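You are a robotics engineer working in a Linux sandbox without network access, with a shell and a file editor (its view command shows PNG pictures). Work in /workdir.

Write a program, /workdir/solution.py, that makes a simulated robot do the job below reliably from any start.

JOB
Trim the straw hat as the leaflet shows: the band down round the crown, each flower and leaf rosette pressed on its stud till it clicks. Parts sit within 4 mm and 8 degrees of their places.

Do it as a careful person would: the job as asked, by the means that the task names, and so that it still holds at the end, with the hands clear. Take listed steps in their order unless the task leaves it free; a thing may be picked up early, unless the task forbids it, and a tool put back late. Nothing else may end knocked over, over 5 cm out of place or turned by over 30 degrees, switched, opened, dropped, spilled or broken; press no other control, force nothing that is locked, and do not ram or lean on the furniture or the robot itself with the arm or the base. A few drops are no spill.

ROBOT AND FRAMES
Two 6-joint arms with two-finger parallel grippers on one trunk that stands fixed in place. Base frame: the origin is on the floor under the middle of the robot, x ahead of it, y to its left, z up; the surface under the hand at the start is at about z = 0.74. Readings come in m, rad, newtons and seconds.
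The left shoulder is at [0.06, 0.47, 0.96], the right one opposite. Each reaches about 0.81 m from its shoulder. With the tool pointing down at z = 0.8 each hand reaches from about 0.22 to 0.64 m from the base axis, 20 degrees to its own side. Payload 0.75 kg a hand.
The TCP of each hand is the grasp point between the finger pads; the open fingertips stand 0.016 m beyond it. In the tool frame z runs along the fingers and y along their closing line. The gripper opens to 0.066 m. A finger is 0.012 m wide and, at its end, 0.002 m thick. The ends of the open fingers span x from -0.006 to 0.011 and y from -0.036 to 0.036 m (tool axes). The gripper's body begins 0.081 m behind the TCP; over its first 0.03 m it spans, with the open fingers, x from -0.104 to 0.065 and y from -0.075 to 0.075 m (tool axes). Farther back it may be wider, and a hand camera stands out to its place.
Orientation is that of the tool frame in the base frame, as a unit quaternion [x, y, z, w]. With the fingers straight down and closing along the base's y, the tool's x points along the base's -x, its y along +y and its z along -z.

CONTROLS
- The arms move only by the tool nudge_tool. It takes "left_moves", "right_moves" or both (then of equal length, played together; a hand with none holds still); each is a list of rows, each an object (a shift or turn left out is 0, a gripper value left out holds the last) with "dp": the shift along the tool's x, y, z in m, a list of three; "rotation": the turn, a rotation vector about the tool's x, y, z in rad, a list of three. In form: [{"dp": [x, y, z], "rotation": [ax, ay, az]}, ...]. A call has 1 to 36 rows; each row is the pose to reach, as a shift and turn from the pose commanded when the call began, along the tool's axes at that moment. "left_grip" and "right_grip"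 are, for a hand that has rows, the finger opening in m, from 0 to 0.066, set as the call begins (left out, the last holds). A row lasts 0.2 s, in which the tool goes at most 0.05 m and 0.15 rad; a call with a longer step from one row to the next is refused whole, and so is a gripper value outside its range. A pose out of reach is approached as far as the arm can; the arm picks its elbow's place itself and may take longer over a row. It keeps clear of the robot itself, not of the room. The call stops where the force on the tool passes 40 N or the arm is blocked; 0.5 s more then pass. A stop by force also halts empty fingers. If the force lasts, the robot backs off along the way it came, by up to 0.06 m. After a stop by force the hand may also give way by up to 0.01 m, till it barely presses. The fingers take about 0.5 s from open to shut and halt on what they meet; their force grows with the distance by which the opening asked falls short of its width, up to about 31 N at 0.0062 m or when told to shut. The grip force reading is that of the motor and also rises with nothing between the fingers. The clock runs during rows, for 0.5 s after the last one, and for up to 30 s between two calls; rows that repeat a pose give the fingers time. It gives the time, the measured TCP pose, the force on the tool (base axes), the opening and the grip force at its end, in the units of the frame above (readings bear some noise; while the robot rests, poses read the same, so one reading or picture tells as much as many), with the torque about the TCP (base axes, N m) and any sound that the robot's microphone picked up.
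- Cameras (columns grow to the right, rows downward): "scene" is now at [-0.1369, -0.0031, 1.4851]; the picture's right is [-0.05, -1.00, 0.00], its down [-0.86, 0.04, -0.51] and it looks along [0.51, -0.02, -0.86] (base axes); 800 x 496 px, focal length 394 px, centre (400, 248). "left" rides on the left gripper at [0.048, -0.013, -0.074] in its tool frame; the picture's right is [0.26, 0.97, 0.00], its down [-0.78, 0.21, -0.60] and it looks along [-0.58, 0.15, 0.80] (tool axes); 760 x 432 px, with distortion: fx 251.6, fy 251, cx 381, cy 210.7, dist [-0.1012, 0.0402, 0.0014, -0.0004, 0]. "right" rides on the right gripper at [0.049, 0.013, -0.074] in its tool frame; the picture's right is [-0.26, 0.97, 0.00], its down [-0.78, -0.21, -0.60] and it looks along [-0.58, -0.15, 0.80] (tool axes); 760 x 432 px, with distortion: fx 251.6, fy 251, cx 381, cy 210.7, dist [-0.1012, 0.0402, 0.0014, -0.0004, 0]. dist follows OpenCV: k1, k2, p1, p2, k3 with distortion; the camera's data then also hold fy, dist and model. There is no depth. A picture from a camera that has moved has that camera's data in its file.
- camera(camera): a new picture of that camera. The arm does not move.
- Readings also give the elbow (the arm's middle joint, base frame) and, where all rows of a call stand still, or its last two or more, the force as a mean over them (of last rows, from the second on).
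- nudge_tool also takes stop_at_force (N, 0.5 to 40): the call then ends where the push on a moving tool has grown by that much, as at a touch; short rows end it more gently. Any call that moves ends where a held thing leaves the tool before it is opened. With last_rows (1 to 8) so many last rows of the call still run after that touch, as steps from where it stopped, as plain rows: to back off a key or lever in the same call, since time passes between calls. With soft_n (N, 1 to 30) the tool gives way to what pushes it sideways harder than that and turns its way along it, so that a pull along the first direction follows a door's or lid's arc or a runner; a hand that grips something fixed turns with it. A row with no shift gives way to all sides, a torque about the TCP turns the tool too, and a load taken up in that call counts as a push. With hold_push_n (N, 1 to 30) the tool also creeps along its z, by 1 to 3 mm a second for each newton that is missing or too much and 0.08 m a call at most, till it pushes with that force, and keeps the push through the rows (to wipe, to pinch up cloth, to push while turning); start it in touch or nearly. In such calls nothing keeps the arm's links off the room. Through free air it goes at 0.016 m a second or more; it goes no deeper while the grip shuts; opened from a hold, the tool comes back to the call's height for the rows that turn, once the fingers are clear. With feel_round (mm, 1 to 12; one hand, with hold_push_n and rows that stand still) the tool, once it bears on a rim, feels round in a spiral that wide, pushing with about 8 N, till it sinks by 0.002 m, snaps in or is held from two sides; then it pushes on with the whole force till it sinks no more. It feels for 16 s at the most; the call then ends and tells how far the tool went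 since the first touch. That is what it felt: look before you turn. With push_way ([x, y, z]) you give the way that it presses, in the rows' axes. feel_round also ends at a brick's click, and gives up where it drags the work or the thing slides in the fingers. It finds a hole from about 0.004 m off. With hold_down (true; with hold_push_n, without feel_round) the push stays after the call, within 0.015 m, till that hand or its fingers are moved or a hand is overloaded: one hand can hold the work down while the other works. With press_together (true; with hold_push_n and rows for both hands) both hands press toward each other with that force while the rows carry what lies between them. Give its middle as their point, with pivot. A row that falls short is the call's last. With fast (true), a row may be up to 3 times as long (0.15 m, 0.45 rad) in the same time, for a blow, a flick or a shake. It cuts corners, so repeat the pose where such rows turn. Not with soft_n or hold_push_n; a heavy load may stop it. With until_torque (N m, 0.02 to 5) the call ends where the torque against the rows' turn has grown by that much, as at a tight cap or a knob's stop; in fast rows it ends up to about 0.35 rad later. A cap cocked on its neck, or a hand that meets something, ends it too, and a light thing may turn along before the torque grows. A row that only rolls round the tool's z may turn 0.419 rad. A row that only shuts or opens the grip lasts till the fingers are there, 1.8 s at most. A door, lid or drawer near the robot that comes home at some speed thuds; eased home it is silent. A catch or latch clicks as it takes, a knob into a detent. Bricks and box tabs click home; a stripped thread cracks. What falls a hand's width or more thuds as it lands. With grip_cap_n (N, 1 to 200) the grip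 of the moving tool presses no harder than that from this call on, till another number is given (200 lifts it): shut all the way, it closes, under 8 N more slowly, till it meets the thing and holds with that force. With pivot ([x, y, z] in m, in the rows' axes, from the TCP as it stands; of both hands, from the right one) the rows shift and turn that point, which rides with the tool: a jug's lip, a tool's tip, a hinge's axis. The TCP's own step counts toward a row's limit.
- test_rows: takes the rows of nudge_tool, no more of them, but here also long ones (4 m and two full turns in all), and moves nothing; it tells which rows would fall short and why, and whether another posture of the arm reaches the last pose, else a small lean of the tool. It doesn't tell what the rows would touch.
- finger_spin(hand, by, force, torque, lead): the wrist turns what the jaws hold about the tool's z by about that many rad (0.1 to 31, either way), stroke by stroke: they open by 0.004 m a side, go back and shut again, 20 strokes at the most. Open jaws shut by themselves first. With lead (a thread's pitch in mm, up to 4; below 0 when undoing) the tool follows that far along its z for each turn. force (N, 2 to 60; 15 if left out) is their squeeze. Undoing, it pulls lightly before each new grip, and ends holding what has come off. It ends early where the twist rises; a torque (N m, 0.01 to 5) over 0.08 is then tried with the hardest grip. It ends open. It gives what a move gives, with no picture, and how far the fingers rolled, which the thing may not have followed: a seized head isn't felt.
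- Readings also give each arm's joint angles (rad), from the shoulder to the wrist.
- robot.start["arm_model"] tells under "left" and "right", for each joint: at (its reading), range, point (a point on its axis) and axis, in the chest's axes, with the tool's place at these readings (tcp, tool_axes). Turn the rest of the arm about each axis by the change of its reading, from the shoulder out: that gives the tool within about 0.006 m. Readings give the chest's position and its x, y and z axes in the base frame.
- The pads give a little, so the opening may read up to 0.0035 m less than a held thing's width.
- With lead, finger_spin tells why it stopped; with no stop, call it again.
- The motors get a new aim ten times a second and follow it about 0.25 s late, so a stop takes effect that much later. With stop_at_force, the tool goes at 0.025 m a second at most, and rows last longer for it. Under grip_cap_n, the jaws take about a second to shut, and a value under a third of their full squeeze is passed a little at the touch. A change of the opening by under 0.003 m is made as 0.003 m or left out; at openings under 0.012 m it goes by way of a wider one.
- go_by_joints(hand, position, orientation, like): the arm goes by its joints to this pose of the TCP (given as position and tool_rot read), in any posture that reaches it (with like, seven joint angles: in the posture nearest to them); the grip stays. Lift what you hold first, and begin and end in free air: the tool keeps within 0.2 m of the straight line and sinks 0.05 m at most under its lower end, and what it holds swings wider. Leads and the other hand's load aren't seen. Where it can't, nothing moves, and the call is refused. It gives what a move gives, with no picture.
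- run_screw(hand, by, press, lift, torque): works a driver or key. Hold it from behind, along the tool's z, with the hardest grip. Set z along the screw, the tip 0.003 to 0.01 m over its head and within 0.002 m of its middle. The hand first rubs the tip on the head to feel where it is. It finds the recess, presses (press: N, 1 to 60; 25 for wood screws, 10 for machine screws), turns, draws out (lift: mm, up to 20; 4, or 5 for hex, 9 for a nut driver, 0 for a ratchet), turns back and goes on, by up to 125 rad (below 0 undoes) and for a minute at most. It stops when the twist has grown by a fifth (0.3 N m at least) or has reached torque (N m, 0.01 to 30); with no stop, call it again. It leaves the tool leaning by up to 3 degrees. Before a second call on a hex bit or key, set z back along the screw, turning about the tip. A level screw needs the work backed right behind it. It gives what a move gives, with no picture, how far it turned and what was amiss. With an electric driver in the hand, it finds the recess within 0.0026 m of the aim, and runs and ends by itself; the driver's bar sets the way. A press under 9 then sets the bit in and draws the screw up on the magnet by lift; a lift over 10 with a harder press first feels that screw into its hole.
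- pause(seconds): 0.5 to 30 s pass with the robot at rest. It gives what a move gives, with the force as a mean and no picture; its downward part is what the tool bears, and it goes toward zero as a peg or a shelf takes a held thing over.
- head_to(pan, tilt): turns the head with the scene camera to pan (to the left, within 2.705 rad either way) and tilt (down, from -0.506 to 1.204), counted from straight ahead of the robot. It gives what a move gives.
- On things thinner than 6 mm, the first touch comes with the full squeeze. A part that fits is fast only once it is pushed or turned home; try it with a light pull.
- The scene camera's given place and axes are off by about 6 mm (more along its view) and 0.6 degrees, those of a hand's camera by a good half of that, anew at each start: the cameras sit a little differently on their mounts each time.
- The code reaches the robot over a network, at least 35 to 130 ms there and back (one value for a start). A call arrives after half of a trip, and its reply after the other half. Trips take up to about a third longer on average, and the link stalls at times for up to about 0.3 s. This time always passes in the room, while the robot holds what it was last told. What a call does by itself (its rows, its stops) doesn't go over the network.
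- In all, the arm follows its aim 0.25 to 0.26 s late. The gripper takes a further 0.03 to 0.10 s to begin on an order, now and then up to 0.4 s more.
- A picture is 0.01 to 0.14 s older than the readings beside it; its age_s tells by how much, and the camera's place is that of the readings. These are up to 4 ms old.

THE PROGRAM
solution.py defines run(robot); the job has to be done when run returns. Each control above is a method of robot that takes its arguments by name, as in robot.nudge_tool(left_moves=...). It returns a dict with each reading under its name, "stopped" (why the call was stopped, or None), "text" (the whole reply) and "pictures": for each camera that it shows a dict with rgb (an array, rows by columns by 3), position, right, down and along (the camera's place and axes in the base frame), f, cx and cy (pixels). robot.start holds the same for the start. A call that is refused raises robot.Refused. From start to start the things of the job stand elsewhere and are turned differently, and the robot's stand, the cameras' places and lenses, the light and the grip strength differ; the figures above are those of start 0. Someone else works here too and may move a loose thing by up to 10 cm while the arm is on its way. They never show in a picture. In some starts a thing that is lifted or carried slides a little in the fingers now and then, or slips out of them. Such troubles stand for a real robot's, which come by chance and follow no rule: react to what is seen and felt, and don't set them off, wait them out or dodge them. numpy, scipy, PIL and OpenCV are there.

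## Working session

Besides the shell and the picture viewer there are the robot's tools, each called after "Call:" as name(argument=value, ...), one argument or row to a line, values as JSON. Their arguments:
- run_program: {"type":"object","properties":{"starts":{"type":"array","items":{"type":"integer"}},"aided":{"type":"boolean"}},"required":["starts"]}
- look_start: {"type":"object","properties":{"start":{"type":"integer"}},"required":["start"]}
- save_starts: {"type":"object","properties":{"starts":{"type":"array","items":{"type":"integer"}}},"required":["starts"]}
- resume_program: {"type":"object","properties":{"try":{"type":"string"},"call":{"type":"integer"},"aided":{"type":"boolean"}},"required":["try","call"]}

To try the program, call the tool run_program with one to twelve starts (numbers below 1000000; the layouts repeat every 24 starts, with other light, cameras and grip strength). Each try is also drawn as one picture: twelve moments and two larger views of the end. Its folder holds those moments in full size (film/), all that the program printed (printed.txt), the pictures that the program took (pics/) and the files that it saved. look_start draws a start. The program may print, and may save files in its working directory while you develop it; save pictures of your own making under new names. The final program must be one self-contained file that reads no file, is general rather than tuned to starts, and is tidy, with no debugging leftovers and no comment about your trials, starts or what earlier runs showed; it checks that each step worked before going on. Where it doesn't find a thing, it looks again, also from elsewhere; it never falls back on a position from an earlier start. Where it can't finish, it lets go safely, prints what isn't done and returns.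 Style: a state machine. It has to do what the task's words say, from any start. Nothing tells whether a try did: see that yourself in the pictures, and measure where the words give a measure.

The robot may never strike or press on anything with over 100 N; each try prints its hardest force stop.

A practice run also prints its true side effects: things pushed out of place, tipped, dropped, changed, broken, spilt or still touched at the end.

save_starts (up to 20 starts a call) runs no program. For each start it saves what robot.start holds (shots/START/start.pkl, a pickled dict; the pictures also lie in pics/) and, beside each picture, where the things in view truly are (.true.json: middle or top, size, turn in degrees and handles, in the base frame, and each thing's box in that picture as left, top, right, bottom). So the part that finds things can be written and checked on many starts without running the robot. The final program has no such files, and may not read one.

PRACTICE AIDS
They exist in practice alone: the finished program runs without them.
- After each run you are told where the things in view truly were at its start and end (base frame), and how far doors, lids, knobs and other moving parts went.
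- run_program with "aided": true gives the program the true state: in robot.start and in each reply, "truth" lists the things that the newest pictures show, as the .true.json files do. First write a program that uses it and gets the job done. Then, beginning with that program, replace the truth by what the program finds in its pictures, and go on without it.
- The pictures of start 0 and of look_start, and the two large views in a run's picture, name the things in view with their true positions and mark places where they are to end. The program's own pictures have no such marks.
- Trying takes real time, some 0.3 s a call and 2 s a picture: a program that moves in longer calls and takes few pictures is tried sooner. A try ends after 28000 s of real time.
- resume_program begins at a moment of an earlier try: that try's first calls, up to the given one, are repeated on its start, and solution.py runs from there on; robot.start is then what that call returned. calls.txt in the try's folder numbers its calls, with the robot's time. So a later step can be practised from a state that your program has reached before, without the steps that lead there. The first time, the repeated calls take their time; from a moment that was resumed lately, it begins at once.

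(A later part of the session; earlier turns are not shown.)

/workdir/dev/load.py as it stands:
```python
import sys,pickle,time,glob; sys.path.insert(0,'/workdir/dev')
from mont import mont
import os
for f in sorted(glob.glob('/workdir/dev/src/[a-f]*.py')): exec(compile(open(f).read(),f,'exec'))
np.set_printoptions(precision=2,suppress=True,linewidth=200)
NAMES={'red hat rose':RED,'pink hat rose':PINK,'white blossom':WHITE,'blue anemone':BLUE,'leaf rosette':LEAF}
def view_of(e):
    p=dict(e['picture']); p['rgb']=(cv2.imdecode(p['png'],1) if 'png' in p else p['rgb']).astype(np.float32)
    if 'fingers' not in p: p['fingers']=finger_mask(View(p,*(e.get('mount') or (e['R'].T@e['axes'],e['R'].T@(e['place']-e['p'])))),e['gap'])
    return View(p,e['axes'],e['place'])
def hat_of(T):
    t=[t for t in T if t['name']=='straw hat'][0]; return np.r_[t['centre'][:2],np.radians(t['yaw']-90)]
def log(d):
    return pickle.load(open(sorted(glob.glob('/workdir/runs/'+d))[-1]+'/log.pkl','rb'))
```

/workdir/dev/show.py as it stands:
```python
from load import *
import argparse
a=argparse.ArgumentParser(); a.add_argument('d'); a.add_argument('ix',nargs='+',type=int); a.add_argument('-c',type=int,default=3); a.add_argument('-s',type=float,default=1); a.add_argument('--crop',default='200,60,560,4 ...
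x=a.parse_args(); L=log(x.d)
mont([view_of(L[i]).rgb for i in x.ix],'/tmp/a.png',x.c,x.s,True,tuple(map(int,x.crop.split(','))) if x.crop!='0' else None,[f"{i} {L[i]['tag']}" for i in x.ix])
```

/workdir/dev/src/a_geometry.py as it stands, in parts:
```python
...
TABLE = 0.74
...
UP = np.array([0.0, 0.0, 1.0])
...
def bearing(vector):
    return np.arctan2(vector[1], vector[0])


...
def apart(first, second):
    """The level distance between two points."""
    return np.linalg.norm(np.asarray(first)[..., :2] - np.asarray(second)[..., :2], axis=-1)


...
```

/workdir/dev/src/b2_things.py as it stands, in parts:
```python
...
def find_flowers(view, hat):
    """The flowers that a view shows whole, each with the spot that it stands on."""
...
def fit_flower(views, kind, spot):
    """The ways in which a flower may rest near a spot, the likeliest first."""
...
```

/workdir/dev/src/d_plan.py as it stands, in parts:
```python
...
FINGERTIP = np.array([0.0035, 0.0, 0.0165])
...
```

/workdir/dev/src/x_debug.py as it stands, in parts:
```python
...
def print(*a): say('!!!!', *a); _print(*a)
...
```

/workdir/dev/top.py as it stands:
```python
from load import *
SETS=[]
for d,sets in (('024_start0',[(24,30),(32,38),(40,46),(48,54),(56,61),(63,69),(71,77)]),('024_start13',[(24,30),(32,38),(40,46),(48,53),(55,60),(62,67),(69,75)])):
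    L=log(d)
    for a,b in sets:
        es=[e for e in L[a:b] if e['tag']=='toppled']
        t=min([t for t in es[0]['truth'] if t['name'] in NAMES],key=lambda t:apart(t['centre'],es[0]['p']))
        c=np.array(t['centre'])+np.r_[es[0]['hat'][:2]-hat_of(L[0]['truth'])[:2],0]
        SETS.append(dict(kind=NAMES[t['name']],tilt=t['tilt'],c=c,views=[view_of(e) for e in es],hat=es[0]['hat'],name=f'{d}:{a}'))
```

Call:
run_program(
  starts=[2,11,21,22,5,10],
  aided=true,
)

```text
start 2: the program ran to its end; ended at 1579 s after 903 calls; force stops 0; side effects: none; picture: runs/025_start2/film.png
truly, at the start (base frame, m): straw hat middle [0.335, -0.044, 0.778], turned 178.0 degrees; blue hat band middle [0.363, 0.367, 0.756], turned 22.0 degrees; leaf rosette middle [0.332, -0.243, 0.752], turned -75.0 degrees; blue anemone middle [0.41, -0.239, 0.751], turned 3.0 degrees; pink hat rose middle [0.358, 0.175, 0.756], turned -115.0 degrees; white blossom middle [0.543, -0.409, 0.751], turned 159.0 degrees; red hat rose middle [0.257, -0.266, 0.758], turned 68.0 degrees; white blossom middle [0.46, -0.308, 0.751], turned 137.0 degrees; pink hat rose middle [0.386, -0.417, 0.756], turned 93.0 degrees; blue anemone middle [0.534, 0.238, 0.751], turned 135.0 degrees; leaf rosette middle [0.317, -0.406, 0.752], turned -108.0 degrees; leaflet middle [0.689, -0.057, 0.873], turned -86.0 degrees
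truly, at the end (base frame, m): straw hat middle [0.42, 0.011, 0.778], turned -108.0 degrees; blue hat band middle [0.419, 0.011, 0.76], turned 57.0 degrees; leaf rosette middle [0.446, -0.104, 0.757], turned 65.0 degrees; blue anemone middle [0.383, -0.103, 0.756], turned 113.0 degrees; pink hat rose middle [0.395, 0.129, 0.761], turned -98.0 degrees; white blossom middle [0.302, -0.014, 0.756], turned -114.0 degrees; red hat rose middle [0.306, 0.048, 0.763], turned -86.0 degrees; white blossom middle [0.339, 0.101, 0.756], turned -160.0 degrees; pink hat rose middle [0.331, -0.069, 0.761], turned -116.0 degrees; blue anemone middle [0.457, 0.126, 0.756], turned 91.0 degrees; leaf rosette middle [0.508, 0.093, 0.757], turned 140.0 degrees; drilled block middle [0.458, 0.855, 0.761], turned -90.0 degrees; large orange ribbon reel middle [0.728, -0.458, 0.753], turned -70.0 degrees; black stock box middle [0.728, 0.402, 0.769], turned -93.0 degrees
fetch_band: the band is not in the fingers
The hat is trimmed.

start 11: the program ran to its end; ended at 1493 s after 840 calls; force stops 0; side effects: none; picture: runs/025_start11/film.png
truly, at the start (base frame, m): straw hat middle [0.419, -0.024, 0.778], turned -2.0 degrees; blue hat band middle [0.354, 0.256, 0.756], turned 108.0 degrees; leaf rosette middle [0.281, -0.384, 0.752], turned 103.0 degrees; blue anemone middle [0.447, -0.238, 0.751], turned -120.0 degrees; pink hat rose middle [0.54, 0.373, 0.756], turned -130.0 degrees; white blossom middle [0.374, -0.249, 0.751], turned -66.0 degrees; red hat rose middle [0.668, -0.425, 0.758], turned 127.0 degrees; white blossom middle [0.25, -0.245, 0.751], turned 64.0 degrees; pink hat rose middle [0.528, -0.229, 0.756], turned -117.0 degrees;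 blue anemone middle [0.566, 0.233, 0.751], turned 148.0 degrees; leaf rosette middle [0.56, -0.421, 0.752], turned -49.0 degrees; leaflet middle [0.745, 0.059, 0.873], turned -95.0 degrees
truly, at the end (base frame, m): straw hat middle [0.446, -0.021, 0.778], turned -79.0 degrees; blue hat band middle [0.446, -0.021, 0.76], turned -36.0 degrees; leaf rosette middle [0.488, 0.091, 0.757], turned -16.0 degrees; blue anemone middle [0.468, -0.139, 0.756], turned 9.0 degrees; pink hat rose middle [0.368, 0.07, 0.761], turned -145.0 degrees; white blossom middle [0.333, 0.019, 0.756], turned -59.0 degrees; red hat rose middle [0.328, -0.043, 0.763], turned 155.0 degrees; white blossom middle [0.355, -0.099, 0.756], turned 0.0 degrees; pink hat rose middle [0.406, -0.134, 0.761], turned 4.0 degrees; blue anemone middle [0.424, 0.097, 0.756], turned 116.0 degrees; leaf rosette middle [0.523, -0.111, 0.757], turned 116.0 degrees; drilled block middle [0.508, 0.855, 0.761], turned -90.0 degrees
The hat is trimmed.

start 21: the program ran to its end; ended at 1373 s after 788 calls; force stops 0; side effects: none; picture: runs/025_start21/film.png
truly, at the start (base frame, m): straw hat middle [0.452, -0.024, 0.778], turned 104.0 degrees; blue hat band middle [0.395, 0.27, 0.756], turned -92.0 degrees; leaf rosette middle [0.325, -0.339, 0.752], turned -21.0 degrees; blue anemone middle [0.454, -0.511, 0.751], turned 154.0 degrees; pink hat rose middle [0.569, 0.216, 0.756], turned -79.0 degrees; white blossom middle [0.612, -0.38, 0.751], turned 60.0 degrees; red hat rose middle [0.462, -0.333, 0.758], turned -83.0 degrees; white blossom middle [0.328, -0.255, 0.751], turned 106.0 degrees; pink hat rose middle [0.486, -0.427, 0.756], turned 54.0 degrees; blue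 anemone middle [0.695, 0.204, 0.751], turned 153.0 degrees; leaf rosette middle [0.623, -0.277, 0.752], turned 169.0 degrees
truly, at the end (base frame, m): straw hat middle [0.478, -0.052, 0.778], turned 104.0 degrees; blue hat band middle [0.48, -0.054, 0.803], turned -114.0 degrees; leaf rosette middle [0.325, -0.339, 0.752], turned -21.0 degrees; blue anemone middle [0.454, -0.511, 0.751], turned 154.0 degrees; pink hat rose middle [0.569, 0.216, 0.756], turned -79.0 degrees; white blossom middle [0.612, -0.38, 0.751], turned 60.0 degrees; red hat rose middle [0.462, -0.333, 0.758], turned -83.0 degrees; white blossom middle [0.328, -0.255, 0.751], turned 106.0 degrees; pink hat rose middle [0.486, -0.427, 0.756], turned 54.0 degrees; blue anemone middle [0.695, 0.204, 0.751], turned 153.0 degrees; leaf rosette middle [0.623, -0.277, 0.752], turned 169.0 degrees
Not done: the band, the red rose on stud 0, the white blossom on stud -1, the white blossom on stud 1, the pink rose on stud -2, the pink rose on stud 2, the blue anemone on stud -3, the blue anemone on stud 3, the leaf rosette on stud -4, the leaf rosette on stud 4

start 22: the program ran to its end; ended at 1564 s after 846 calls; force stops 0; side effects: none; picture: runs/025_start22/film.png
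truly, at the start (base frame, m): straw hat middle [0.513, -0.037, 0.778], turned -177.0 degrees; blue hat band middle [0.554, 0.366, 0.756], turned 68.0 degrees; leaf rosette middle [0.317, -0.173, 0.752], turned 2.0 degrees; blue anemone middle [0.497, -0.254, 0.751], turned 66.0 degrees; pink hat rose middle [0.632, 0.207, 0.756], turned 89.0 degrees; white blossom middle [0.634, -0.425, 0.751], turned 21.0 degrees; red hat rose middle [0.61, -0.36, 0.758], turned 91.0 degrees; white blossom middle [0.403, -0.361, 0.751], turned -98.0 degrees; pink hat rose middle [0.467, -0.373, 0.756], turned -63.0 degrees; blue anemone middle [0.363, 0.208, 0.751], turned -171.0 degrees; leaf rosette middle [0.371, -0.492, 0.752], turned 83.0 degrees; drilled block middle [0.558, 0.855, 0.761], turned -90.0 degrees
truly, at the end (base frame, m): straw hat middle [0.438, -0.013, 0.778], turned -95.0 degrees; blue hat band middle [0.437, -0.014, 0.76], turned 96.0 degrees; leaf rosette middle [0.486, -0.121, 0.757], turned 146.0 degrees; blue anemone middle [0.427, -0.132, 0.756], turned 174.0 degrees; pink hat rose middle [0.388, 0.096, 0.761], turned 20.0 degrees; white blossom middle [0.329, -0.063, 0.756], turned 62.0 degrees; red hat rose middle [0.318, -0.001, 0.763], turned 105.0 degrees; white blossom middle [0.34, 0.057, 0.756], turned -49.0 degrees; pink hat rose middle [0.368, -0.111, 0.761], turned 77.0 degrees; blue anemone middle [0.449, 0.107, 0.756], turned -164.0 degrees; leaf rosette middle [0.506, 0.086, 0.757], turned 160.0 degrees
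The hat is trimmed.

start 5: the program ran to its end; ended at 1153 s after 627 calls; force stops 0; side effects: none; picture: runs/025_start5/film.png
truly, at the start (base frame, m): straw hat middle [0.432, -0.125, 0.778], turned -89.0 degrees; blue hat band middle [0.369, 0.214, 0.756], turned 173.0 degrees; leaf rosette middle [0.588, -0.431, 0.752], turned -48.0 degrees; blue anemone middle [0.341, -0.537, 0.751], turned 85.0 degrees; pink hat rose middle [0.641, 0.254, 0.756], turned 166.0 degrees; white blossom middle [0.391, -0.45, 0.751], turned -91.0 degrees; red hat rose middle [0.469, -0.463, 0.758], turned -48.0 degrees; white blossom middle [0.317, -0.441, 0.751], turned -55.0 degrees; pink hat rose middle [0.333, -0.337, 0.756], turned 161.0 degrees; blue anemone middle [0.653, 0.136, 0.751], turned -16.0 degrees; leaf rosette middle [0.465, -0.359, 0.752], turned -76.0 degrees
truly, at the end (base frame, m): straw hat middle [0.445, -0.002, 0.778], turned -88.0 degrees; blue hat band middle [0.446, -0.002, 0.76], turned -165.0 degrees; leaf rosette middle [0.508, -0.102, 0.757], turned 110.0 degrees; blue anemone middle [0.449, -0.122, 0.756], turned -91.0 degrees; pink hat rose middle [0.381, 0.1, 0.761], turned 89.0 degrees; white blossom middle [0.339, 0.054, 0.756], turned -33.0 degrees; red hat rose middle [0.325, -0.006, 0.763], turned 15.0 degrees; white blossom middle [0.343, -0.066, 0.756], turned 74.0 degrees; pink hat rose middle [0.388, -0.108, 0.761], turned -53.0 degrees; blue anemone middle [0.441, 0.118, 0.756], turned -82.0 degrees; leaf rosette middle [0.503, 0.103, 0.757], turned -40.0 degrees; drilled block middle [0.508, 0.755, 0.761], turned -90.0 degrees
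The hat is trimmed.

start 10: the program ran to its end; ended at 1024 s after 575 calls; force stops 0; side effects: none; picture: runs/025_start10/film.png
truly, at the start (base frame, m): straw hat middle [0.426, -0.042, 0.778], turned -90.0 degrees; blue hat band middle [0.428, 0.359, 0.756], turned -175.0 degrees; leaf rosette middle [0.372, -0.39, 0.752], turned 137.0 degrees; blue anemone middle [0.386, -0.259, 0.751], turned -134.0 degrees; pink hat rose middle [0.569, 0.279, 0.756], turned 177.0 degrees; white blossom middle [0.584, -0.401, 0.751], turned -40.0 degrees; red hat rose middle [0.462, -0.32, 0.758], turned 104.0 degrees; white blossom middle [0.251, -0.269, 0.751], turned -12.0 degrees; pink hat rose middle [0.473, -0.251, 0.756], turned -71.0 degrees; blue anemone middle [0.369, 0.22, 0.751], turned -21.0 degrees; leaf rosette middle [0.564, -0.283, 0.752], turned -148.0 degrees; leaflet middle [0.737, -0.145, 0.873], turned -91.0 degrees; large orange ribbon reel middle [0.778, -0.458, 0.753], turned -70.0 degrees
truly, at the end (base frame, m): straw hat middle [0.418, -0.04, 0.778], turned -90.0 degrees; blue hat band middle [0.418, -0.041, 0.76], turned 150.0 degrees; leaf rosette middle [0.476, 0.064, 0.757], turned 175.0 degrees; blue anemone middle [0.419, -0.16, 0.756], turned -8.0 degrees; pink hat rose middle [0.358, 0.063, 0.761], turned 149.0 degrees; white blossom middle [0.314, 0.019, 0.756], turned -47.0 degrees; red hat rose middle [0.298, -0.041, 0.763], turned 26.0 degrees; white blossom middle [0.315, -0.101, 0.756], turned -109.0 degrees; pink hat rose middle [0.359, -0.145, 0.761], turned 50.0 degrees; blue anemone middle [0.417, 0.08, 0.756], turned -22.0 degrees; leaf rosette middle [0.481, -0.144, 0.757], turned -9.0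 degrees; drilled block middle [0.508, 0.855, 0.761], turned -90.0 degrees
The hat is trimmed.
```

```bash
cd /workdir; rm -rf runs/*/pics; cut -c1-220 runs/025_start21/out.txt | head -150
```

```text
t=0 call=0 pic=0 prepare
t=22 call=15 pic=0 calibrate_arms
   cal 10 10 [455.3 -20.4]
   cal 11 11 [455.2 -20.4]
   cal 12 12 [455.2 -20.3]
   cal 12 12 [454.1 -20.3]
   hat [454.1 -20.3] 14.2 true ([0.452, -0.024], 14.0)
   leaflet [710. -80.   6.] (0.6945, -0.074, 4.0) band [395.3 274.5 753.8   0.6  -0.6] [0.395, 0.27, 0.756]
   flowers 9 blu[696 211 740] lea[ 329 -335  740] blu[ 461 -507  740] whi[ 333 -252  740] pin[ 491 -423  740] red[ 468 -330  740] lea[ 630 -272  740] whi[ 618 -375  740] pin[570 222 740]
t=170 call=117 pic=22 fetch_band
   held band 23 [395.4 272.  862.4  -0.2  -1.1] hat [454.1 -20.3] ([0.394, 0.269, 0.863], 0)
t=203 call=127 pic=24 lower_band
   held band 25 [455.8 -22.3 867.3  -0.6  -0.3] hat [454.7 -20.5] ([0.453, -0.025, 0.868], 0)
   held band 27 [455.9 -21.1 837.7   0.5  -0.4] hat [454.5 -20.5] ([0.454, -0.024, 0.838], 1)
   held band 29 [457.2 -24.4 816.2  -1.    1.5] hat [456.  -22.5] ([0.455, -0.027, 0.818], 1)
t=241 call=150 pic=30 check_band
   band False [455.9 -23.5 801.9   4.9  10.1] ([0.454, -0.027, 0.803], 11)
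t=279 call=171 pic=34 push_band
   touch [ 0.   0.1 93. ] push 5.6 F [ 0.3 -1.4  6.8]  dt 19 [ 66.  56.  45. -30.  84.  97.]
   press h 92.9 push 12.3 F [-0.6 -2.8 15.8]  0.0
t=319 call=193 pic=34 check_band
   band False [455.9 -23.2 801.9   4.7   9.3] ([0.455, -0.026, 0.802], 11)
t=352 call=213 pic=38 fetch_band
   held band 39 [462.7 -29.7 858.7  -3.    1.6] hat [454.4 -20.4] ([0.459, -0.032, 0.861], 4)
t=373 call=224 pic=40 lower_band
   held band 41 [454.8 -22.9 863.3  -2.9   2.5] hat [459.8 -27.8] ([0.452, -0.026, 0.864], 4)
   held band 43 [461.5 -29.4 844.2   0.4  -0.5] hat [459.9 -28. ] ([0.459, -0.033, 0.845], 1)
   held band 45 [463.3 -32.7 816.5  -0.8   0.9] hat [462.2 -30.7] ([0.461, -0.036, 0.818], 1)
t=405 call=243 pic=46 check_band
   band False [462.8 -32.1 801.7   5.3   9.2] ([0.461, -0.035, 0.802], 11)
t=445 call=265 pic=50 push_band
   touch [ 0.1 -0.2 92.3] push 4.7 F [-4.2 -7.3  5.5]  dt 14 [ 65.  58.  41. -29.  87.  98.]
   press h 92.4 push 7.6 F [-4.2 -8.2 14.9]  0.0
t=480 call=284 pic=50 check_band
   band False [462.7 -31.9 802.    5.    9.3] ([0.461, -0.035, 0.802], 11)
t=514 call=304 pic=54 push_band
   touch [ 0.4 -0.3 92.5] push 4.6 F [-5.4 -7.9  8.7]  dt 20 [ 65.  57.  43. -30.  86.  97.]
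   press h 92.3 push 11.9 F [-2.2  0.  18.9]  0.0
t=560 call=327 pic=54 check_band
   band False [463.  -31.1 801.9   5.1   9.3] ([0.462, -0.034, 0.802], 11)
t=594 call=347 pic=58 fetch_band
   held band 59 [468.6 -33.4 859.1  -2.9   1.9] hat [461.7 -28.3] ([0.465, -0.036, 0.861], 4)
t=612 call=357 pic=60 lower_band
   held band 61 [455.7 -28.6 871.6  -6.7   4.4] hat [467.2 -33.8] ([0.46, -0.033, 0.867], 4)
   held band 63 [475.6 -35.4 838.2   3.6  -1.9] hat [466.9 -33.8] ([0.473, -0.039, 0.839], 4)
   held band 65 [469.3 -36.  843.9  -0.5  -0.2] hat [467.  -33.9] ([0.467, -0.039, 0.844], 0)
   held band 67 [469.  -35.9 845.4  -0.1  -0.4] hat [467.  -33.8] ([0.467, -0.039, 0.846], 0)
   held band 69 [468.  -35.3 843.5  -0.1  -0.2] hat [467.1 -33.7] ([0.466, -0.039, 0.844], 1)
   held band 71 [468.8 -36.9 816.1  -0.4   0.7] hat [467.6 -34.5] ([0.466, -0.04, 0.817], 1)
t=656 call=389 pic=72 check_band
   band False [467.9 -36.1 801.9   5.2   9.4] ([0.467, -0.039, 0.802], 11)
t=695 call=410 pic=76 push_band
   touch [ 0.4  0.1 92.1] push 4.8 F [-5.  -8.2  9.5]  dt 24 [ 65.  57.  43. -30.  86.  97.]
   press h 92.1 push 10.9 F [-3.6 -1.3 19.6]  0.0
t=740 call=435 pic=76 check_band
   band False [468.1 -35.2 801.9   4.8   9.4] ([0.467, -0.039, 0.802], 11)
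t=774 call=455 pic=80 push_band
   touch [ 0.3  0.2 92. ] push 5.3 F [-1.6 -2.6  5.2]  dt 20 [ 65.  56.  46. -31.  84.  96.]
   press h 92.0 push 10.1 F [-0.8 -1.6 14.6]  0.0
t=820 call=479 pic=80 check_band
   band False [469.1 -35.3 801.6   5.    9.2] ([0.467, -0.039, 0.802], 11)
t=854 call=500 pic=84 fetch_band
   held band 85 [474.2 -37.1 858.2  -3.1   1.9] hat [467.4 -32.5] ([0.471, -0.04, 0.861], 4)
t=876 call=511 pic=86 lower_band
   held band 87 [469.2 -34.4 864.1  -2.9   2.6] hat [473.2 -37.2] ([0.466, -0.038, 0.865], 4)
   held band 89 [474.  -39.2 843.7  -0.1  -0.5] hat [473.1 -37.4] ([0.471, -0.042, 0.844], 0)
   held band 91 [476.7 -43.  816.4  -0.8   0.6] hat [475.4 -40.7] ([0.474, -0.046, 0.818], 1)
t=921 call=535 pic=92 check_band
   band False [476.8 -43.  801.8   5.4   9.3] ([0.475, -0.047, 0.802], 11)
t=959 call=556 pic=96 push_band
   touch [ 0.4 -0.4 92.3] push 5.1 F [ 1.4  3.4 12.1]  dt 25 [ 63.  58.  42. -30.  87.  97.]
   press h 92.4 push 14.5 F [ 4.   7.1 17.4]  0.0
t=1005 call=581 pic=96 check_band
   band False [476.8 -43.2 801.6   5.1   9.5] ([0.475, -0.047, 0.802], 11)
t=1039 call=601 pic=100 push_band
   touch [ 0.3 -0.1 92.3] push 8.2 F [ 1.2  6.5 11.1]  dt 23 [ 64.  55.  47. -30.  83.  97.]
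   press h 92.3 push 15.1 F [ 1.3  3.5 16.8]  0.0
t=1089 call=627 pic=100 check_band
   band False [476.9 -42.9 801.8   5.1   9.3] ([0.475, -0.046, 0.802], 11)
t=1123 call=647 pic=104 fetch_band
   held band 105 [483.2 -47.3 855.6  -2.6   1.6] hat [475.4 -40.3] ([0.48, -0.05, 0.858], 4)
t=1145 call=659 pic=106 lower_band
   held band 107 [474.9 -31.3 869.1  -6.2   3.3] hat [479.9 -45.6] ([0.473, -0.047, 0.867], 4)
   held band 109 [475.7 -43.8 866.8  -3.    2.3] hat [479.8 -45.6] ([0.473, -0.047, 0.867], 4)
   held band 111 [479.6 -47.7 844.6  -0.   -0. ] hat [480.  -45.5] ([0.477, -0.051, 0.845], 1)
   held band 113 [481.5 -49.8 818.   -0.9  -0.2] hat [481.  -47.2] ([0.479, -0.053, 0.819], 1)
t=1173 call=678 pic=114 check_band
   band False [479.8 -49.7 805.2   7.3   7.1] ([0.479, -0.053, 0.804], 11)
t=1211 call=699 pic=118 push_band
   touch [ 0.3 -0.5 92.2] push 4.6 F [-3.3  4.1  8.7]  dt 21 [ 57.  37.  81. -14.  36.  31.]
   press h 92.3 push 12.0 F [-1.3  1.  16.8]  0.0
t=1258 call=724 pic=118 check_band
   band False [480.5 -50.2 804.3   6.4   6.8] ([0.479, -0.053, 0.803], 11)
t=1288 call=743 pic=122 push_band
   touch [-0.  -0.4 92.2] push 4.6 F [-2.9  4.2  7.5]  dt 21 [ 57.  37.  80. -15.  38.  35.]
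   press h 92.0 push 11.5 F [ 1.3 -1.2 16.2]  0.0
t=1334 call=767 pic=122 check_band
   band False [481.6 -51.3 804.2   6.4   6.7] ([0.48, -0.054, 0.803], 11)
t=1365 call=786 pic=126 finish
!!!! Not done: the band, the red rose on stud 0, the white blossom on stud -1, the white blossom on stud 1, the pink rose on stud -2, the pink rose on stud 2, the blue anemone on stud -3, the blue anemone on stud 3, the 
END t=1373 {'band': 15}
```

```bash
cd /workdir; rm -f /tmp/a.png; python dev/show.py '025_start21' 28 29 30 31 32 33 -c 2 -s 1.0
```

```text
(no output)
```

View /tmp/a.png

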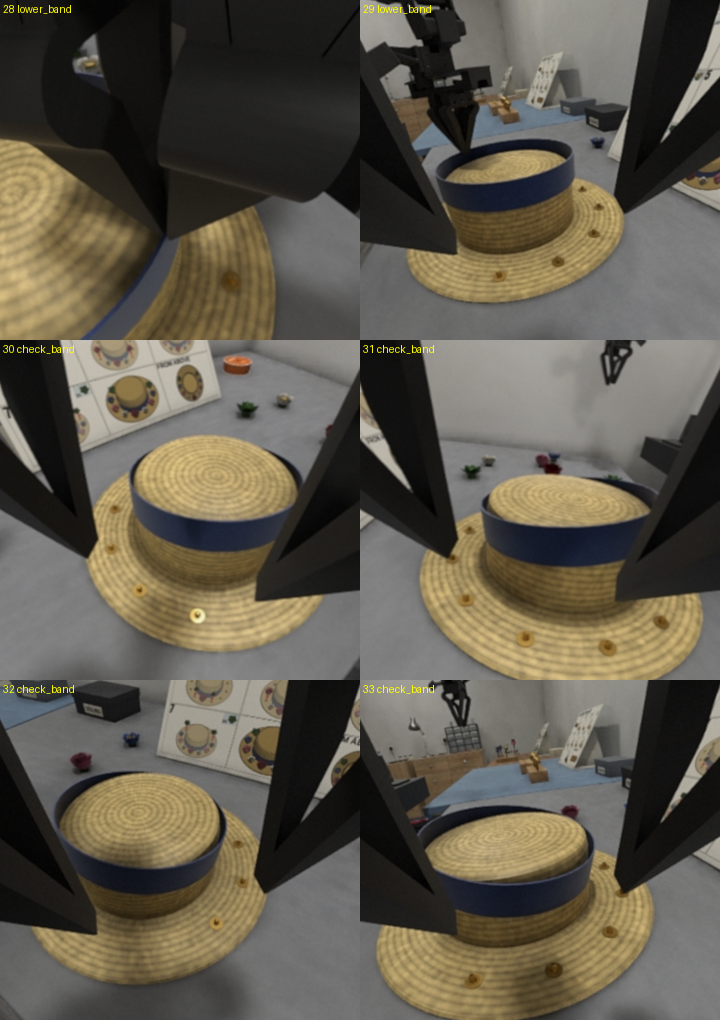

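```bash
cd /workdir; for d in runs/025_* runs/022_* runs/023_*; do echo $d; grep -B3 -A1 -m1 "check_band" $d/out.txt | grep -v check_band | cut -c1-140; done; grep -A12 -m1 fetch_band runs/025_start2/out.txt | cut -c1-200
```

```text
runs/025_start10
   held band 27 [427.4 -45.4 837.    6.2  -0.6] hat [430.8 -45.9] ([0.423, -0.042, 0.838], 6)
   held band 29 [428.8 -45.6 844.   -0.5  -0.7] hat [430.2 -45.5] ([0.424, -0.041, 0.844], 0)
   held band 31 [429.1 -45.8 814.2  -0.3   0.4] hat [429.7 -44.9] ([0.424, -0.041, 0.816], 1)
   band True [429.4 -45.4 761.2  -0.2   0.9] ([0.425, -0.041, 0.76], 0)
runs/025_start11
   held band 25 [418.5 -22.4 868.4  -0.8  -0.8] hat [414.9 -22.9] ([0.423, -0.023, 0.869], 0)
   held band 27 [416.1 -23.  844.4   0.2  -0.4] hat [415.1 -22.8] ([0.421, -0.024, 0.845], 1)
   held band 29 [416.  -25.6 815.4  -0.    0.8] hat [415.1 -23.2] ([0.421, -0.026, 0.817], 1)
   band False [414.1 -24.5 804.1   6.4   5.8] ([0.42, -0.025, 0.803], 10)
runs/025_start2
   held band 47 [336.2 -41.8 843.6   0.3   0.1] hat [337.5 -44. ] ([0.334, -0.041, 0.844], 1)
   held band 49 [336.3 -41.9 843.6   0.3   0.1] hat [337.4 -44. ] ([0.334, -0.041, 0.844], 1)
   held band 51 [336.3 -43.3 813.5  -0.4   0.4] hat [336.4 -43.4] ([0.334, -0.042, 0.815], 1)
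   band True [335.4 -42.3 761.    0.4   1.2] ([0.334, -0.042, 0.76], 0)
runs/025_start21
   held band 25 [455.8 -22.3 867.3  -0.6  -0.3] hat [454.7 -20.5] ([0.453, -0.025, 0.868], 0)
   held band 27 [455.9 -21.1 837.7   0.5  -0.4] hat [454.5 -20.5] ([0.454, -0.024, 0.838], 1)
   held band 29 [457.2 -24.4 816.2  -1.    1.5] hat [456.  -22.5] ([0.455, -0.027, 0.818], 1)
   band False [455.9 -23.5 801.9   4.9  10.1] ([0.454, -0.027, 0.803], 11)
runs/025_start22
   held band 27 [510.1 -36.2 843.7   0.1   0.4] hat [513.1 -35. ] ([0.51, -0.038, 0.844], 1)
   held band 29 [512.2 -36.3 844.   -0.   -0.1] hat [513.1 -35. ] ([0.512, -0.038, 0.844], 1)
   held band 31 [511.8 -35.  817.6  -0.4   0.2] hat [512.7 -34.7] ([0.512, -0.036, 0.819], 0)
   band False [510.4 -32.3 804.2  -6.6  -4.1] ([0.511, -0.035, 0.803], 10)
runs/025_start5
   held band 25 [ 437.8 -125.9  866.7   -0.2   -1.1] hat [ 435.8 -127.2] ([0.434, -0.123, 0.867], 1)
   held band 27 [ 437.8 -125.9  845.8    0.1    0.2] hat [ 435.8 -127.4] ([0.434, -0.123, 0.846], 1)
   held band 29 [ 435.8 -128.6  815.6   -0.9   -0.3] hat [ 435.6 -126.9] ([0.433, -0.124, 0.816], 0)
   band True [ 435.9 -125.6  761.     0.4    0.1] ([0.433, -0.124, 0.76], 0)
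runs/022_start0
   held band 25 [494.5  -2.5 864.1  -0.1  -0.4] hat [497.4  -1.5] ([0.487, 0.003, 0.865], 0)
   held band 27 [498.7   0.3 843.4   0.1  -0.2] hat [497.5  -1.5] ([0.491, 0.006, 0.844], 1)
   held band 29 [497.8  -1.  814.2  -1.1   0.3] hat [496.7  -1.3] ([0.491, 0.005, 0.816], 1)
   band True [496.7   0.  760.8   0.7   0.3] ([0.491, 0.004, 0.76], 0)
runs/022_start11
   held band 25 [421.3 -19.  867.7  -1.2  -0.2] hat [414.8 -22.6] ([0.425, -0.021, 0.868], 1)
   held band 27 [416.2 -23.2 844.4   0.4  -0.9] hat [415.2 -22.5] ([0.42, -0.025, 0.845], 1)
   held band 29 [415.6 -23.9 815.7  -0.4   0.8] hat [414.4 -22.5] ([0.421, -0.025, 0.817], 1)
   band False [153.8 320.6 815.2 -20.9  20.9] ([0.42, -0.024, 0.76], 0)
runs/022_start12
   held band 25 [422.2 -98.8 858.    1.   -0.8] hat [426.  -96.5] ([0.421, -0.107, 0.859], 1)
   held band 27 [425.1 -96.5 844.1   0.    0.2] hat [426.  -96.5] ([0.424, -0.105, 0.845], 1)
   held band 29 [424.7 -96.2 806.2  -0.7   0.2] hat [424.9 -96. ] ([0.424, -0.104, 0.808], 0)
   band True [424.4 -93.9 761.1   1.5   1.2] ([0.424, -0.104, 0.76], 0)
runs/022_start2
   held band 23 [341.8 -38.3 866.1  -0.4  -0.5] hat [337.8 -43.8] ([0.34, -0.038, 0.867], 0)
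   held band 25 [337.2 -42.2 844.    0.2   0.3] hat [337.6 -43.8] ([0.335, -0.042, 0.845], 1)
   held band 27 [337.  -43.2 814.4  -0.6   0.2] hat [336.9 -43.6] ([0.335, -0.042, 0.816], 1)
   band True [336.6 -42.4 760.6   0.5   0.7] ([0.335, -0.043, 0.76], 0)
runs/022_start21
   held band 25 [457.1 -22.2 866.   -0.4  -0.5] hat [457.5 -19.2] ([0.451, -0.026, 0.867], 0)
   held band 27 [457.8 -20.5 845.6  -0.   -0.3] hat [457.5 -19.1] ([0.453, -0.024, 0.846], 1)
   held band 29 [458.9 -22.1 815.3  -0.1   0.7] hat [457.8 -19.4] ([0.453, -0.026, 0.817], 1)
   band False [459.4 -21.8 801.4   4.9   9. ] ([0.454, -0.026, 0.803], 10)
runs/022_start9
   held band 25 [396.2 -53.9 867.5  -0.6  -0.4] hat [394.9 -53.2] ([0.398, -0.051, 0.868], 0)
   held band 27 [396.3 -52.1 844.8   0.2  -0.4] hat [394.8 -53. ] ([0.399, -0.05, 0.845], 1)
   held band 29 [395.6 -53.8 815.5  -0.2   0.7] hat [394.2 -53. ] ([0.398, -0.051, 0.817], 1)
   band True [394.1 -52.5 761.    0.4   0.8] ([0.397, -0.051, 0.76], 0)
runs/023_start21
t=150 call=108 pic=20 fetch_band
!!!! fetch_band: the band is not in the fingers
t=180 call=118 pic=22 recover
t=183 call=120 pic=22 survey
   hat [337.2 -43.9] 87.9 true ([0.335, -0.044], 88.0)
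   leaflet [605.  -70.    4.5] (0.5924999999999999, -0.057, 4.0) band [397.5 305.  755.3   0.5   0.3] [0.392, 0.305, 0.756]
   flowers 9 blu[539 236 740] pin[ 385 -419  740] lea[ 317 -405  740] whi[ 461 -310  740] whi[ 542 -411  740] lea[ 332 -242  740] blu[ 411 -240  740] red[ 258 -266  740] pin[364 175 740]
t=291 call=198 pic=40 fetch_band
   held band 41 [393.2 301.1 859.4   0.2  -0.5] hat [337.2 -43.9] ([0.386, 0.302, 0.861], 0)
t=316 call=208 pic=42 lower_band
   held band 43 [332.4 -45.  865.2  -0.1  -0.2] hat [337.3 -44.2] ([0.33, -0.044, 0.866], 0)
   held band 45 [336.1 -41.5 843.8   0.3   0. ] hat [337.4 -44. ] ([0.333, -0.041, 0.844], 1)
   held band 47 [336.2 -41.8 843.6   0.3   0.1] hat [337.5 -44. ] ([0.334, -0.041, 0.844], 1)grep: runs/023_start21/out.txt: No such file or directory
```

```bash
cd /workdir; for d in 025_start11 025_start22; do echo $d; grep -A14 -m1 "check_band" runs/$d/out.txt | cut -c1-160; done; for d in runs/025_*; do echo $d; grep -h "^END\|!!!!\|   \.\." $d/out.txt | cut -c1-260; done
```

```text
025_start11
t=221 call=140 pic=30 check_band
   band False [414.1 -24.5 804.1   6.4   5.8] ([0.42, -0.025, 0.803], 10)
t=260 call=161 pic=34 push_band
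   touch [ 0.1 -0.2 82.3] push 4.9 F [-1.4  2.6  7.7]  dt 29 [ 72.  54.  51. -32.  81. 103.]
   press h 70.1 push 3.2 F [0.  1.4 2.7]  0.0
t=312 call=192 pic=34 check_band
   band False [412.7 -24.7 808.    8.9 -12.6] ([0.417, -0.026, 0.808], 17)
t=344 call=211 pic=38 fetch_band
   held band 39 [420.9 -27.6 863.2   3.3 -15.8] hat [419.2 -20.9] ([0.425, -0.028, 0.864], 15)
t=365 call=223 pic=40 lower_band
   held band 41 [427.9 -16.2 868.9   8.8 -13. ] hat [430.2 -25.6] ([0.432, -0.017, 0.869], 15)
   held band 43 [432.6 -25.9 844.    0.2   0.3] hat [430.1 -25.8] ([0.437, -0.027, 0.845], 1)
   held band 45 [431.2 -25.8 844.2   0.    0.2] hat [430.  -25.9] ([0.436, -0.027, 0.845], 1)
   held band 47 [431.6 -27.4 813.3  -0.2   0.6] hat [430.5 -25.8] ([0.436, -0.028, 0.815], 1)
t=403 call=249 pic=48 check_band
025_start22
t=251 call=156 pic=32 check_band
   band False [510.4 -32.3 804.2  -6.6  -4.1] ([0.511, -0.035, 0.803], 10)
t=290 call=178 pic=36 push_band
   touch [ 0.2  1.  88.2] push 5.0 F [-5.2 -5.1 10.3]  dt 30 [ 25.  60.  39.  33.  82. -91.]
   press h 86.9 push 15.5 F [ 1.3 -3.  20. ]  0.0
t=336 call=206 pic=36 check_band
   band False [511.5 -30.6 804.   -3.9  -8. ] ([0.512, -0.033, 0.803], 11)
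t=371 call=226 pic=40 fetch_band
   held band 41 [506.6 -27.2 864.4   2.2  -9.5] hat [515.1 -31.5] ([0.506, -0.031, 0.866], 10)
t=403 call=239 pic=42 lower_band
   held band 43 [512.3 -27.5 865.7  -6.4  -7.5] hat [510.9 -27.7] ([0.511, -0.031, 0.867], 10)
   held band 45 [512.4 -27.1 844.2   0.5  -0.2] hat [510.8 -27.8] ([0.512, -0.03, 0.845], 0)
   held band 47 [511.3 -27.4 812.4   0.4   0.3] hat [510.8 -27.9] ([0.511, -0.031, 0.814], 0)
t=427 call=254 pic=48 check_band
   band True [510.5 -27.6 761.    0.4   0.4] ([0.51, -0.03, 0.76], 0)
runs/025_start10
!!!! The hat is trimmed.
END t=1024 {'band': 1, 'red rose': 1, 'white blossom': 2, 'pink rose': 2, 'blue anemone': 2, 'leaf rosette': 3}
runs/025_start11
!!!! The hat is trimmed.
END t=1493 {'band': 3, 'turn': 5, 'red rose': 1, 'white blossom': 2, 'pink rose': 2, 'blue anemone': 2, 'leaf rosette': 3}
runs/025_start2
!!!! fetch_band: the band is not in the fingers
!!!! The hat is trimmed.
END t=1579 {'band': 2, 'trouble': 1, ('recovery', np.int64(0)): 1, 'survey': 1, 'turn': 5, 'red rose': 1, 'white blossom': 3, 'pink rose': 2, 'blue anemone': 2, 'leaf rosette': 3}
runs/025_start21
!!!! Not done: the band, the red rose on stud 0, the white blossom on stud -1, the white blossom on stud 1, the pink rose on stud -2, the pink rose on stud 2, the blue anemone on stud -3, the blue anemone on stud 3, the leaf rosette on stud -4, the leaf rosett
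END t=1373 {'band': 15}
runs/025_start22
!!!! The hat is trimmed.
END t=1564 {'band': 3, 'turn': 5, 'red rose': 1, 'white blossom': 2, 'pink rose': 2, 'blue anemone': 2, 'leaf rosette': 3}
runs/025_start5
!!!! The hat is trimmed.
END t=1153 {'band': 1, 'red rose': 1, 'turn': 2, 'white blossom': 2, 'pink rose': 2, 'blue anemone': 2, 'leaf rosette': 3}
```

```bash
cd /workdir; sed -n 136,153p runs/025_start21/calls.txt | cut -c1-200; ls runs/025_start21 runs/025_start21/film; python - <<'E'
import sys; sys.path.insert(0,'dev')
from load import *
for d in ['025_start10','025_start11','025_start2','025_start21','025_start22','025_start5']:
    L=log(d)
    for i,e in enumerate(L[:-2]):
        if e['tag']=='lower_band' and L[i+1]['tag']=='lower_band' and L[i+2]['tag']=='check_band':
            T=L[i+1]['truth']; b=[t for t in T if t['name']=='blue hat band'][0]; h=[t for t in T if t['name']=='straw hat'][0]
            side=1 if e['h']=='left' else -1; out=-side*e['R'][:,1]; tip=e['p']+e['R']@FINGERTIP
            off=np.array(b['centre'])-h['centre']; a=[t for t in L[i+2]['truth'] if t['name']=='blue hat band'][0]
            print(d,i,e['h'],'out',round(np.degrees(bearing(out))),'lean',round(np.degrees(np.arccos(-e['R'][2,2]))),'tip h',round((tip[2]-TABLE)*1e3,1),'band',b['centre'][2],'off',round(off[:2]@out[:2]*1e3,1),round(off[:2]@np.cross(UP,out)[:2]*1e3,1),'gap',e['gap'],'->',a['centre'][2],a['tilt'])
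E
```

```text
136 219.7 s nudge_tool
137 220.9 s nudge_tool
138 222.2 s nudge_tool
139 224.0 s nudge_tool
140 226.4 s nudge_tool
141 226.5 s camera
142 226.7 s camera
143 230.3 s nudge_tool
144 233.3 s nudge_tool
145 236.3 s nudge_tool
146 237.3 s nudge_tool
147 237.4 s camera
148 237.6 s camera
149 239.8 s nudge_tool
150 241.4 s nudge_tool
151 246.0 s nudge_tool
152 247.2 s nudge_tool
153 251.8 s nudge_tool
runs/025_start21:
calls.txt
film
film.png
log.pkl
out.txt
printed.txt
solution.py

runs/025_start21/film:
00_0s.png
01_45s.png
02_81s.png
03_139s.png
04_207s.png
05_322s.png
06_455s.png
07_661s.png
08_781s.png
09_964s.png
10_1128s.png
11_1373s.png
025_start10 30 left out 126 lean 1 tip h 79.3 band 0.816 off 0.6 0.8 gap 0.0007 -> 0.76 0
025_start11 28 left out 126 lean 1 tip h 81.4 band 0.817 off -2.0 -1.0 gap 0.0009 -> 0.803 10
025_start11 46 left out 127 lean 16 tip h 79.1 band 0.815 off -1.4 -0.2 gap 0.0 -> 0.76 0
025_start2 50 left out 118 lean 0 tip h 80.2 band 0.815 off 0.9 -0.5 gap 0.0 -> 0.76 0
025_start21 28 left out 129 lean 1 tip h 86.9 band 0.818 off -1.3 -1.6 gap 0.0 -> 0.803 11
025_start21 44 left out 129 lean 4 tip h 86.4 band 0.818 off -1.4 -0.2 gap 0.0 -> 0.802 11
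025_start21 70 left out 129 lean 3 tip h 82.9 band 0.817 off -1.4 -0.2 gap 0.0 -> 0.802 11
025_start21 90 left out 129 lean 3 tip h 85.8 band 0.818 off -1.4 -0.1 gap 0.0 -> 0.802 11
025_start21 112 left out 129 lean 4 tip h 86.5 band 0.819 off -2.2 0.5 gap 0.0 -> 0.804 11
025_start22 30 left out 161 lean 17 tip h 80.8 band 0.819 off 1.3 -0.6 gap 0.0 -> 0.803 10
025_start22 46 right out -136 lean 10 tip h 78.3 band 0.814 off -0.7 0.7 gap 0.0 -> 0.76 0
025_start5 28 left out 162 lean 28 tip h 79.3 band 0.816 off -0.6 -1.3 gap 0.0008 -> 0.76 0
```

```bash
cd /workdir; rm -f /tmp/a.png; python dev/show.py '025_start2' 20 21 -c 2 -s 1.0; python - <<'E'
import sys; sys.path.insert(0,'dev')
from load import *
L=log('025_start2')
for i in (10,11,12,13,14,15,16,17,18,19,20,21,22,23):
    e=L[i]; b=[t for t in e['truth'] if t['name']=='blue hat band']; print(i,e['tag'],e['h'],e['call'],e['p'],e['gap'],b and (b[0]['centre'],b[0]['tilt']))
E
grep -n "blue an\|leaf ros" -A7 runs/025_start10/out.txt | tail -50 | cut -c1-200
```

```text
10 calibrate_arms right 66 [ 0.25 -0.17  0.91] 0.066 ([0.363, 0.367, 0.756], 0)
11 calibrate_arms right 70 [ 0.38 -0.21  0.86] 0.066 ([0.363, 0.367, 0.756], 0)
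12 calibrate_arms right 74 [ 0.31 -0.17  0.86] 0.066 ([0.363, 0.367, 0.756], 0)
13 calibrate_arms right 78 [ 0.43 -0.15  0.87] 0.066 ([0.363, 0.367, 0.756], 0)
14 calibrate_arms left 84 [0.25 0.1  0.91] 0.066 ([0.363, 0.367, 0.756], 0)
15 calibrate_arms left 88 [0.4  0.11 0.86] 0.066 ([0.363, 0.367, 0.756], 0)
16 calibrate_arms left 93 [0.33 0.09 0.86] 0.066 ([0.363, 0.367, 0.756], 0)
17 calibrate_arms left 97 [0.25 0.13 0.86] 0.066 ([0.363, 0.367, 0.756], 0)
18 calibrate_arms left 102 [0.24 0.07 0.86] 0.066 ([0.363, 0.367, 0.756], 0)
19 calibrate_arms left 108 [0.45 0.06 0.87] 0.066 ([0.363, 0.367, 0.756], 0)
20 fetch_band left 112 [0.28 0.39 0.85] 0.066 ([0.363, 0.367, 0.756], 0)
21 fetch_band left 118 [0.28 0.39 0.88] 0.0 ([0.392, 0.305, 0.756], 0)
22 survey left 124 [0.22 0.3  0.94] 0.066 ([0.392, 0.305, 0.756], 0)
23 survey left 128 [0.25 0.1  0.94] 0.066 ([0.392, 0.305, 0.756], 0)
52:t=605 call=349 pic=56 fetch_flower right blue anemone [ 389.7 -263.5  740. ] lean 0.42 stud 3 merit -0.2
53-   hold 57 True gap 0.0356 foot-nom [ 0.9 -0.4 -1.1] free [ 1.  -0.4 -1.1] true (array([-5. ,  0.5,  0.3]), 0)
54-t=625 call=358 pic=58 seat_flower
55-   hold 58 True gap 0.0354 foot-nom [ 1.  -0.4 -1. ] free [ 0.7 -0.3 -0.8] true (array([3.3, 4.4, 0.2]), 0)
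56-   hold 59 True gap 0.0354 foot-nom [ 0.9 -0.4 -1.1] free [ 1.2 -0.4 -1.3] true (array([4. , 3.8, 0.4]), 0)
57-   touch [-1.   0.1  3.5] push 5.4 F [-2.2  0.1  7.6] click dt 26 [ 33.  36. 101.  33.  36. -77.]
58:t=671 call=382 pic=60 fetch_flower left blue anemone [379.1 217.4 740. ] lean 0.42 stud -3 merit -0.2
59-   hold 61 True gap 0.035 foot-nom [ 0.8  0.3 -1. ] free [ 0.8  0.3 -1.1] true (array([-3.1, -8.8, -0.2]), 0)
60-t=698 call=395 pic=62 seat_flower
61-   hold 62 True gap 0.035 foot-nom [ 0.8  0.3 -1.1] free [ 0.8  0.3 -1.1] true (array([-3.6, -6.8,  0.6]), 0)
62-   hold 63 True gap 0.035 foot-nom [ 0.7  0.2 -1.2] free [ 1.1  0.3 -1.5] true (array([-2.8, -7. ,  0.6]), 0)
63-   touch [-0.4  0.2  2.9] push 2.9 F [-3.3  2.7  8.3] click dt 28 [ 40.  45.  82.  27.  47. -81.]
64:t=742 call=421 pic=64 fetch_flower right leaf rosette [ 568.5 -286.7  740. ] lean 0.42 stud 4 merit -0.1
65-   hold 65 True gap 0.0396 foot-nom [ 0.9 -1.7 -0.4] free [ 0.9 -1.7 -0.4] true (array([-6.1,  0.3, -0.2]), 0)
66-t=770 call=435 pic=66 seat_flower
67-   hold 66 True gap 0.0396 foot-nom [ 0.9 -1.7 -0.4] free [ 1.2 -1.7 -0.7] true (array([ 4.9, -1.2, -0.2]), 0)
68-   hold 67 True gap 0.0396 foot-nom [ 0.8 -1.7 -0.4] free [ 1.7 -1.8 -1.1] true (array([ 4.9, -1.2, -0.3]), 0)
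69-   touch [-0.1  0.4  3.8] push 0.9 F [-2.1 -0.9  3.8] click dt 19 [ 30.  51.  70.  25.  63. -97.]
70:t=809 call=455 pic=68 fetch_flower right leaf rosette [ 375.7 -394.9  740. ] lean 0.42 stud None merit -1.4
71-   hold 69 True gap 0.0396 foot-nom [2.1 1.2 0.1] free [2.1 1.2 0.1] true (array([-4.4, -0.8,  0.8]), 0)
72-t=832 call=466 pic=70 set_down
73-   hold 70 True gap 0.0396 foot-nom [2.2 1.3 0.2] free [2.1 1.3 0.3] true (array([-3.6,  6.6,  1.7]), 0)
74-   touch [ 0.3  0.8 74.8] push 5.3 F [-1.5 -1.2  6.1]  dt 17 [ 58.  32.  91. -19.  38.  41.]
75:t=865 call=484 pic=71 fetch_flower left leaf rosette [384.5 -43.9 816. ] lean 0.42 stud -4 merit 7.0
76-   hold 72 True gap 0.0414 foot-nom [ 2.6 -0.4 -2.9] free [ 2.7 -0.4 -2.9] true (array([-5.3, -4.4, -1.2]), 0)
77-t=888 call=494 pic=73 seat_flower
78-   hold 73 True gap 0.0414 foot-nom [ 2.7 -0.4 -2.9] free [ 1.9 -0.5 -2.1] true (array([  0.8, -10.5,  -1.5]), 0)
79-   hold 74 True gap 0.0414 foot-nom [ 2.8 -0.4 -2.8] free [ 1.6 -0.6 -1.6] true (array([ 0.9, -9.4, -1.1]), 0)
80-   touch [-0.9  0.4  9.2] push 6.2 F [-1.6  1.  10.4]  dt 22 [ 36.  62.  46.  23.  75. -94.]
81-   hold 75 True gap 0.0411 foot-nom [ 2.8 -0.4 -2.8] free [ 1.6 -0.6 -1.5] true (array([ 0.9, -9.9, -1.1]), 0)
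82-   touch [ 0.4 -0.2  2.1] push 2.8 F [-5.4  3.   6.6] click dt 28 [ 36.  62.  47.  23.  73. -94.]
--
87:END t=1024 {'band': 1, 'red rose': 1, 'white blossom': 2, 'pink rose': 2, 'blue anemone': 2, 'leaf rosette': 3}
```

View /tmp/a.png

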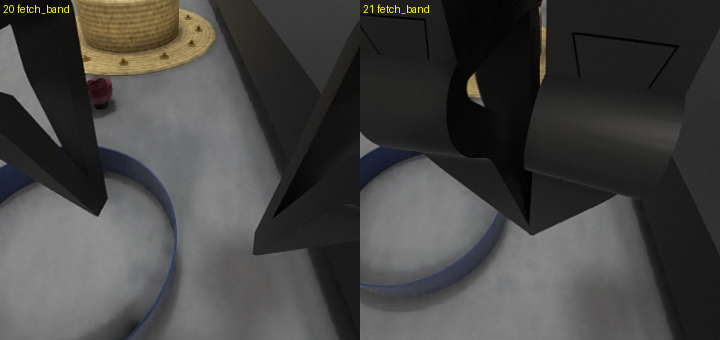

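```bash
cd /workdir; cat > dev/m.py <<'E'
from load import *
rows=[]
for d in ['025_start10','025_start11','025_start2','025_start22','025_start5','022_start0','022_start12','022_start9']:
    L=log(d)
    for i,e in enumerate(L):
        if e['tag']=='fetch_flower' and e['gap']>0.055:
            v=view_of(e); tip=e['p']+e['R']@FINGERTIP
            fs=[f for f in find_flowers(v,e['hat']) if apart(f.spot,tip)<0.025]
            if not fs: continue
            f=fs[0]; t=min([t for t in e['truth'] if t['name'] in NAMES],key=lambda t:apart(t['centre'],f.spot))
            lies=fit_flower([v],f.kind,f.spot)
            up=[l for l in lies if l.tilt==0][0]; ot=[l for l in lies if l.tilt!=0][0]
            rows.append((f.kind.name[:4],up.score-ot.score,up.score,d,i,t['tilt'],apart(up.middle,f.spot)*1e3,f.spot[2]))
for k in ('red ','whit','pink','blue','leaf'):
    r=sorted([r for r in rows if r[0]==k],key=lambda r:r[1]); print(k,len(r),'margins',np.array([x[1] for x in r]),'\n  scores',np.array([x[2] for x in r]),'\n  shift',np.array([x[6] for x in r]).round(1), 'tilts',[x[5] for x in r if x[5]>3])
from top import SETS
for S in SETS:
    m=[]
    for v in S['views']:
        fs=[f for f in find_flowers(v,S['hat']) if apart(f.spot,S['c'])<0.025]
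        if not fs: m.append(np.nan); continue
        lies=fit_flower([v],S['kind'],fs[0].spot); up=[l for l in lies if l.tilt==0][0]; ot=[l for l in lies if l.tilt!=0][0]; m.append(up.score-ot.score)
    print(S['name'],S['kind'].name,S['tilt'],np.array(m))
E
cd dev; python m.py
```

```text
Traceback (most recent call last):
  File "/workdir/dev/m.py", line 10, in <module>
    f=fs[0]; t=min([t for t in e['truth'] if t['name'] in NAMES],key=lambda t:apart(t['centre'],f.spot))
               ~~~^^^^^^^^^^^^^^^^^^^^^^^^^^^^^^^^^^^^^^^^^^^^^^^^^^^^^^^^^^^^^^^^^^^^^^^^^^^^^^^^^^^^^^
ValueError: min() iterable argument is empty
```

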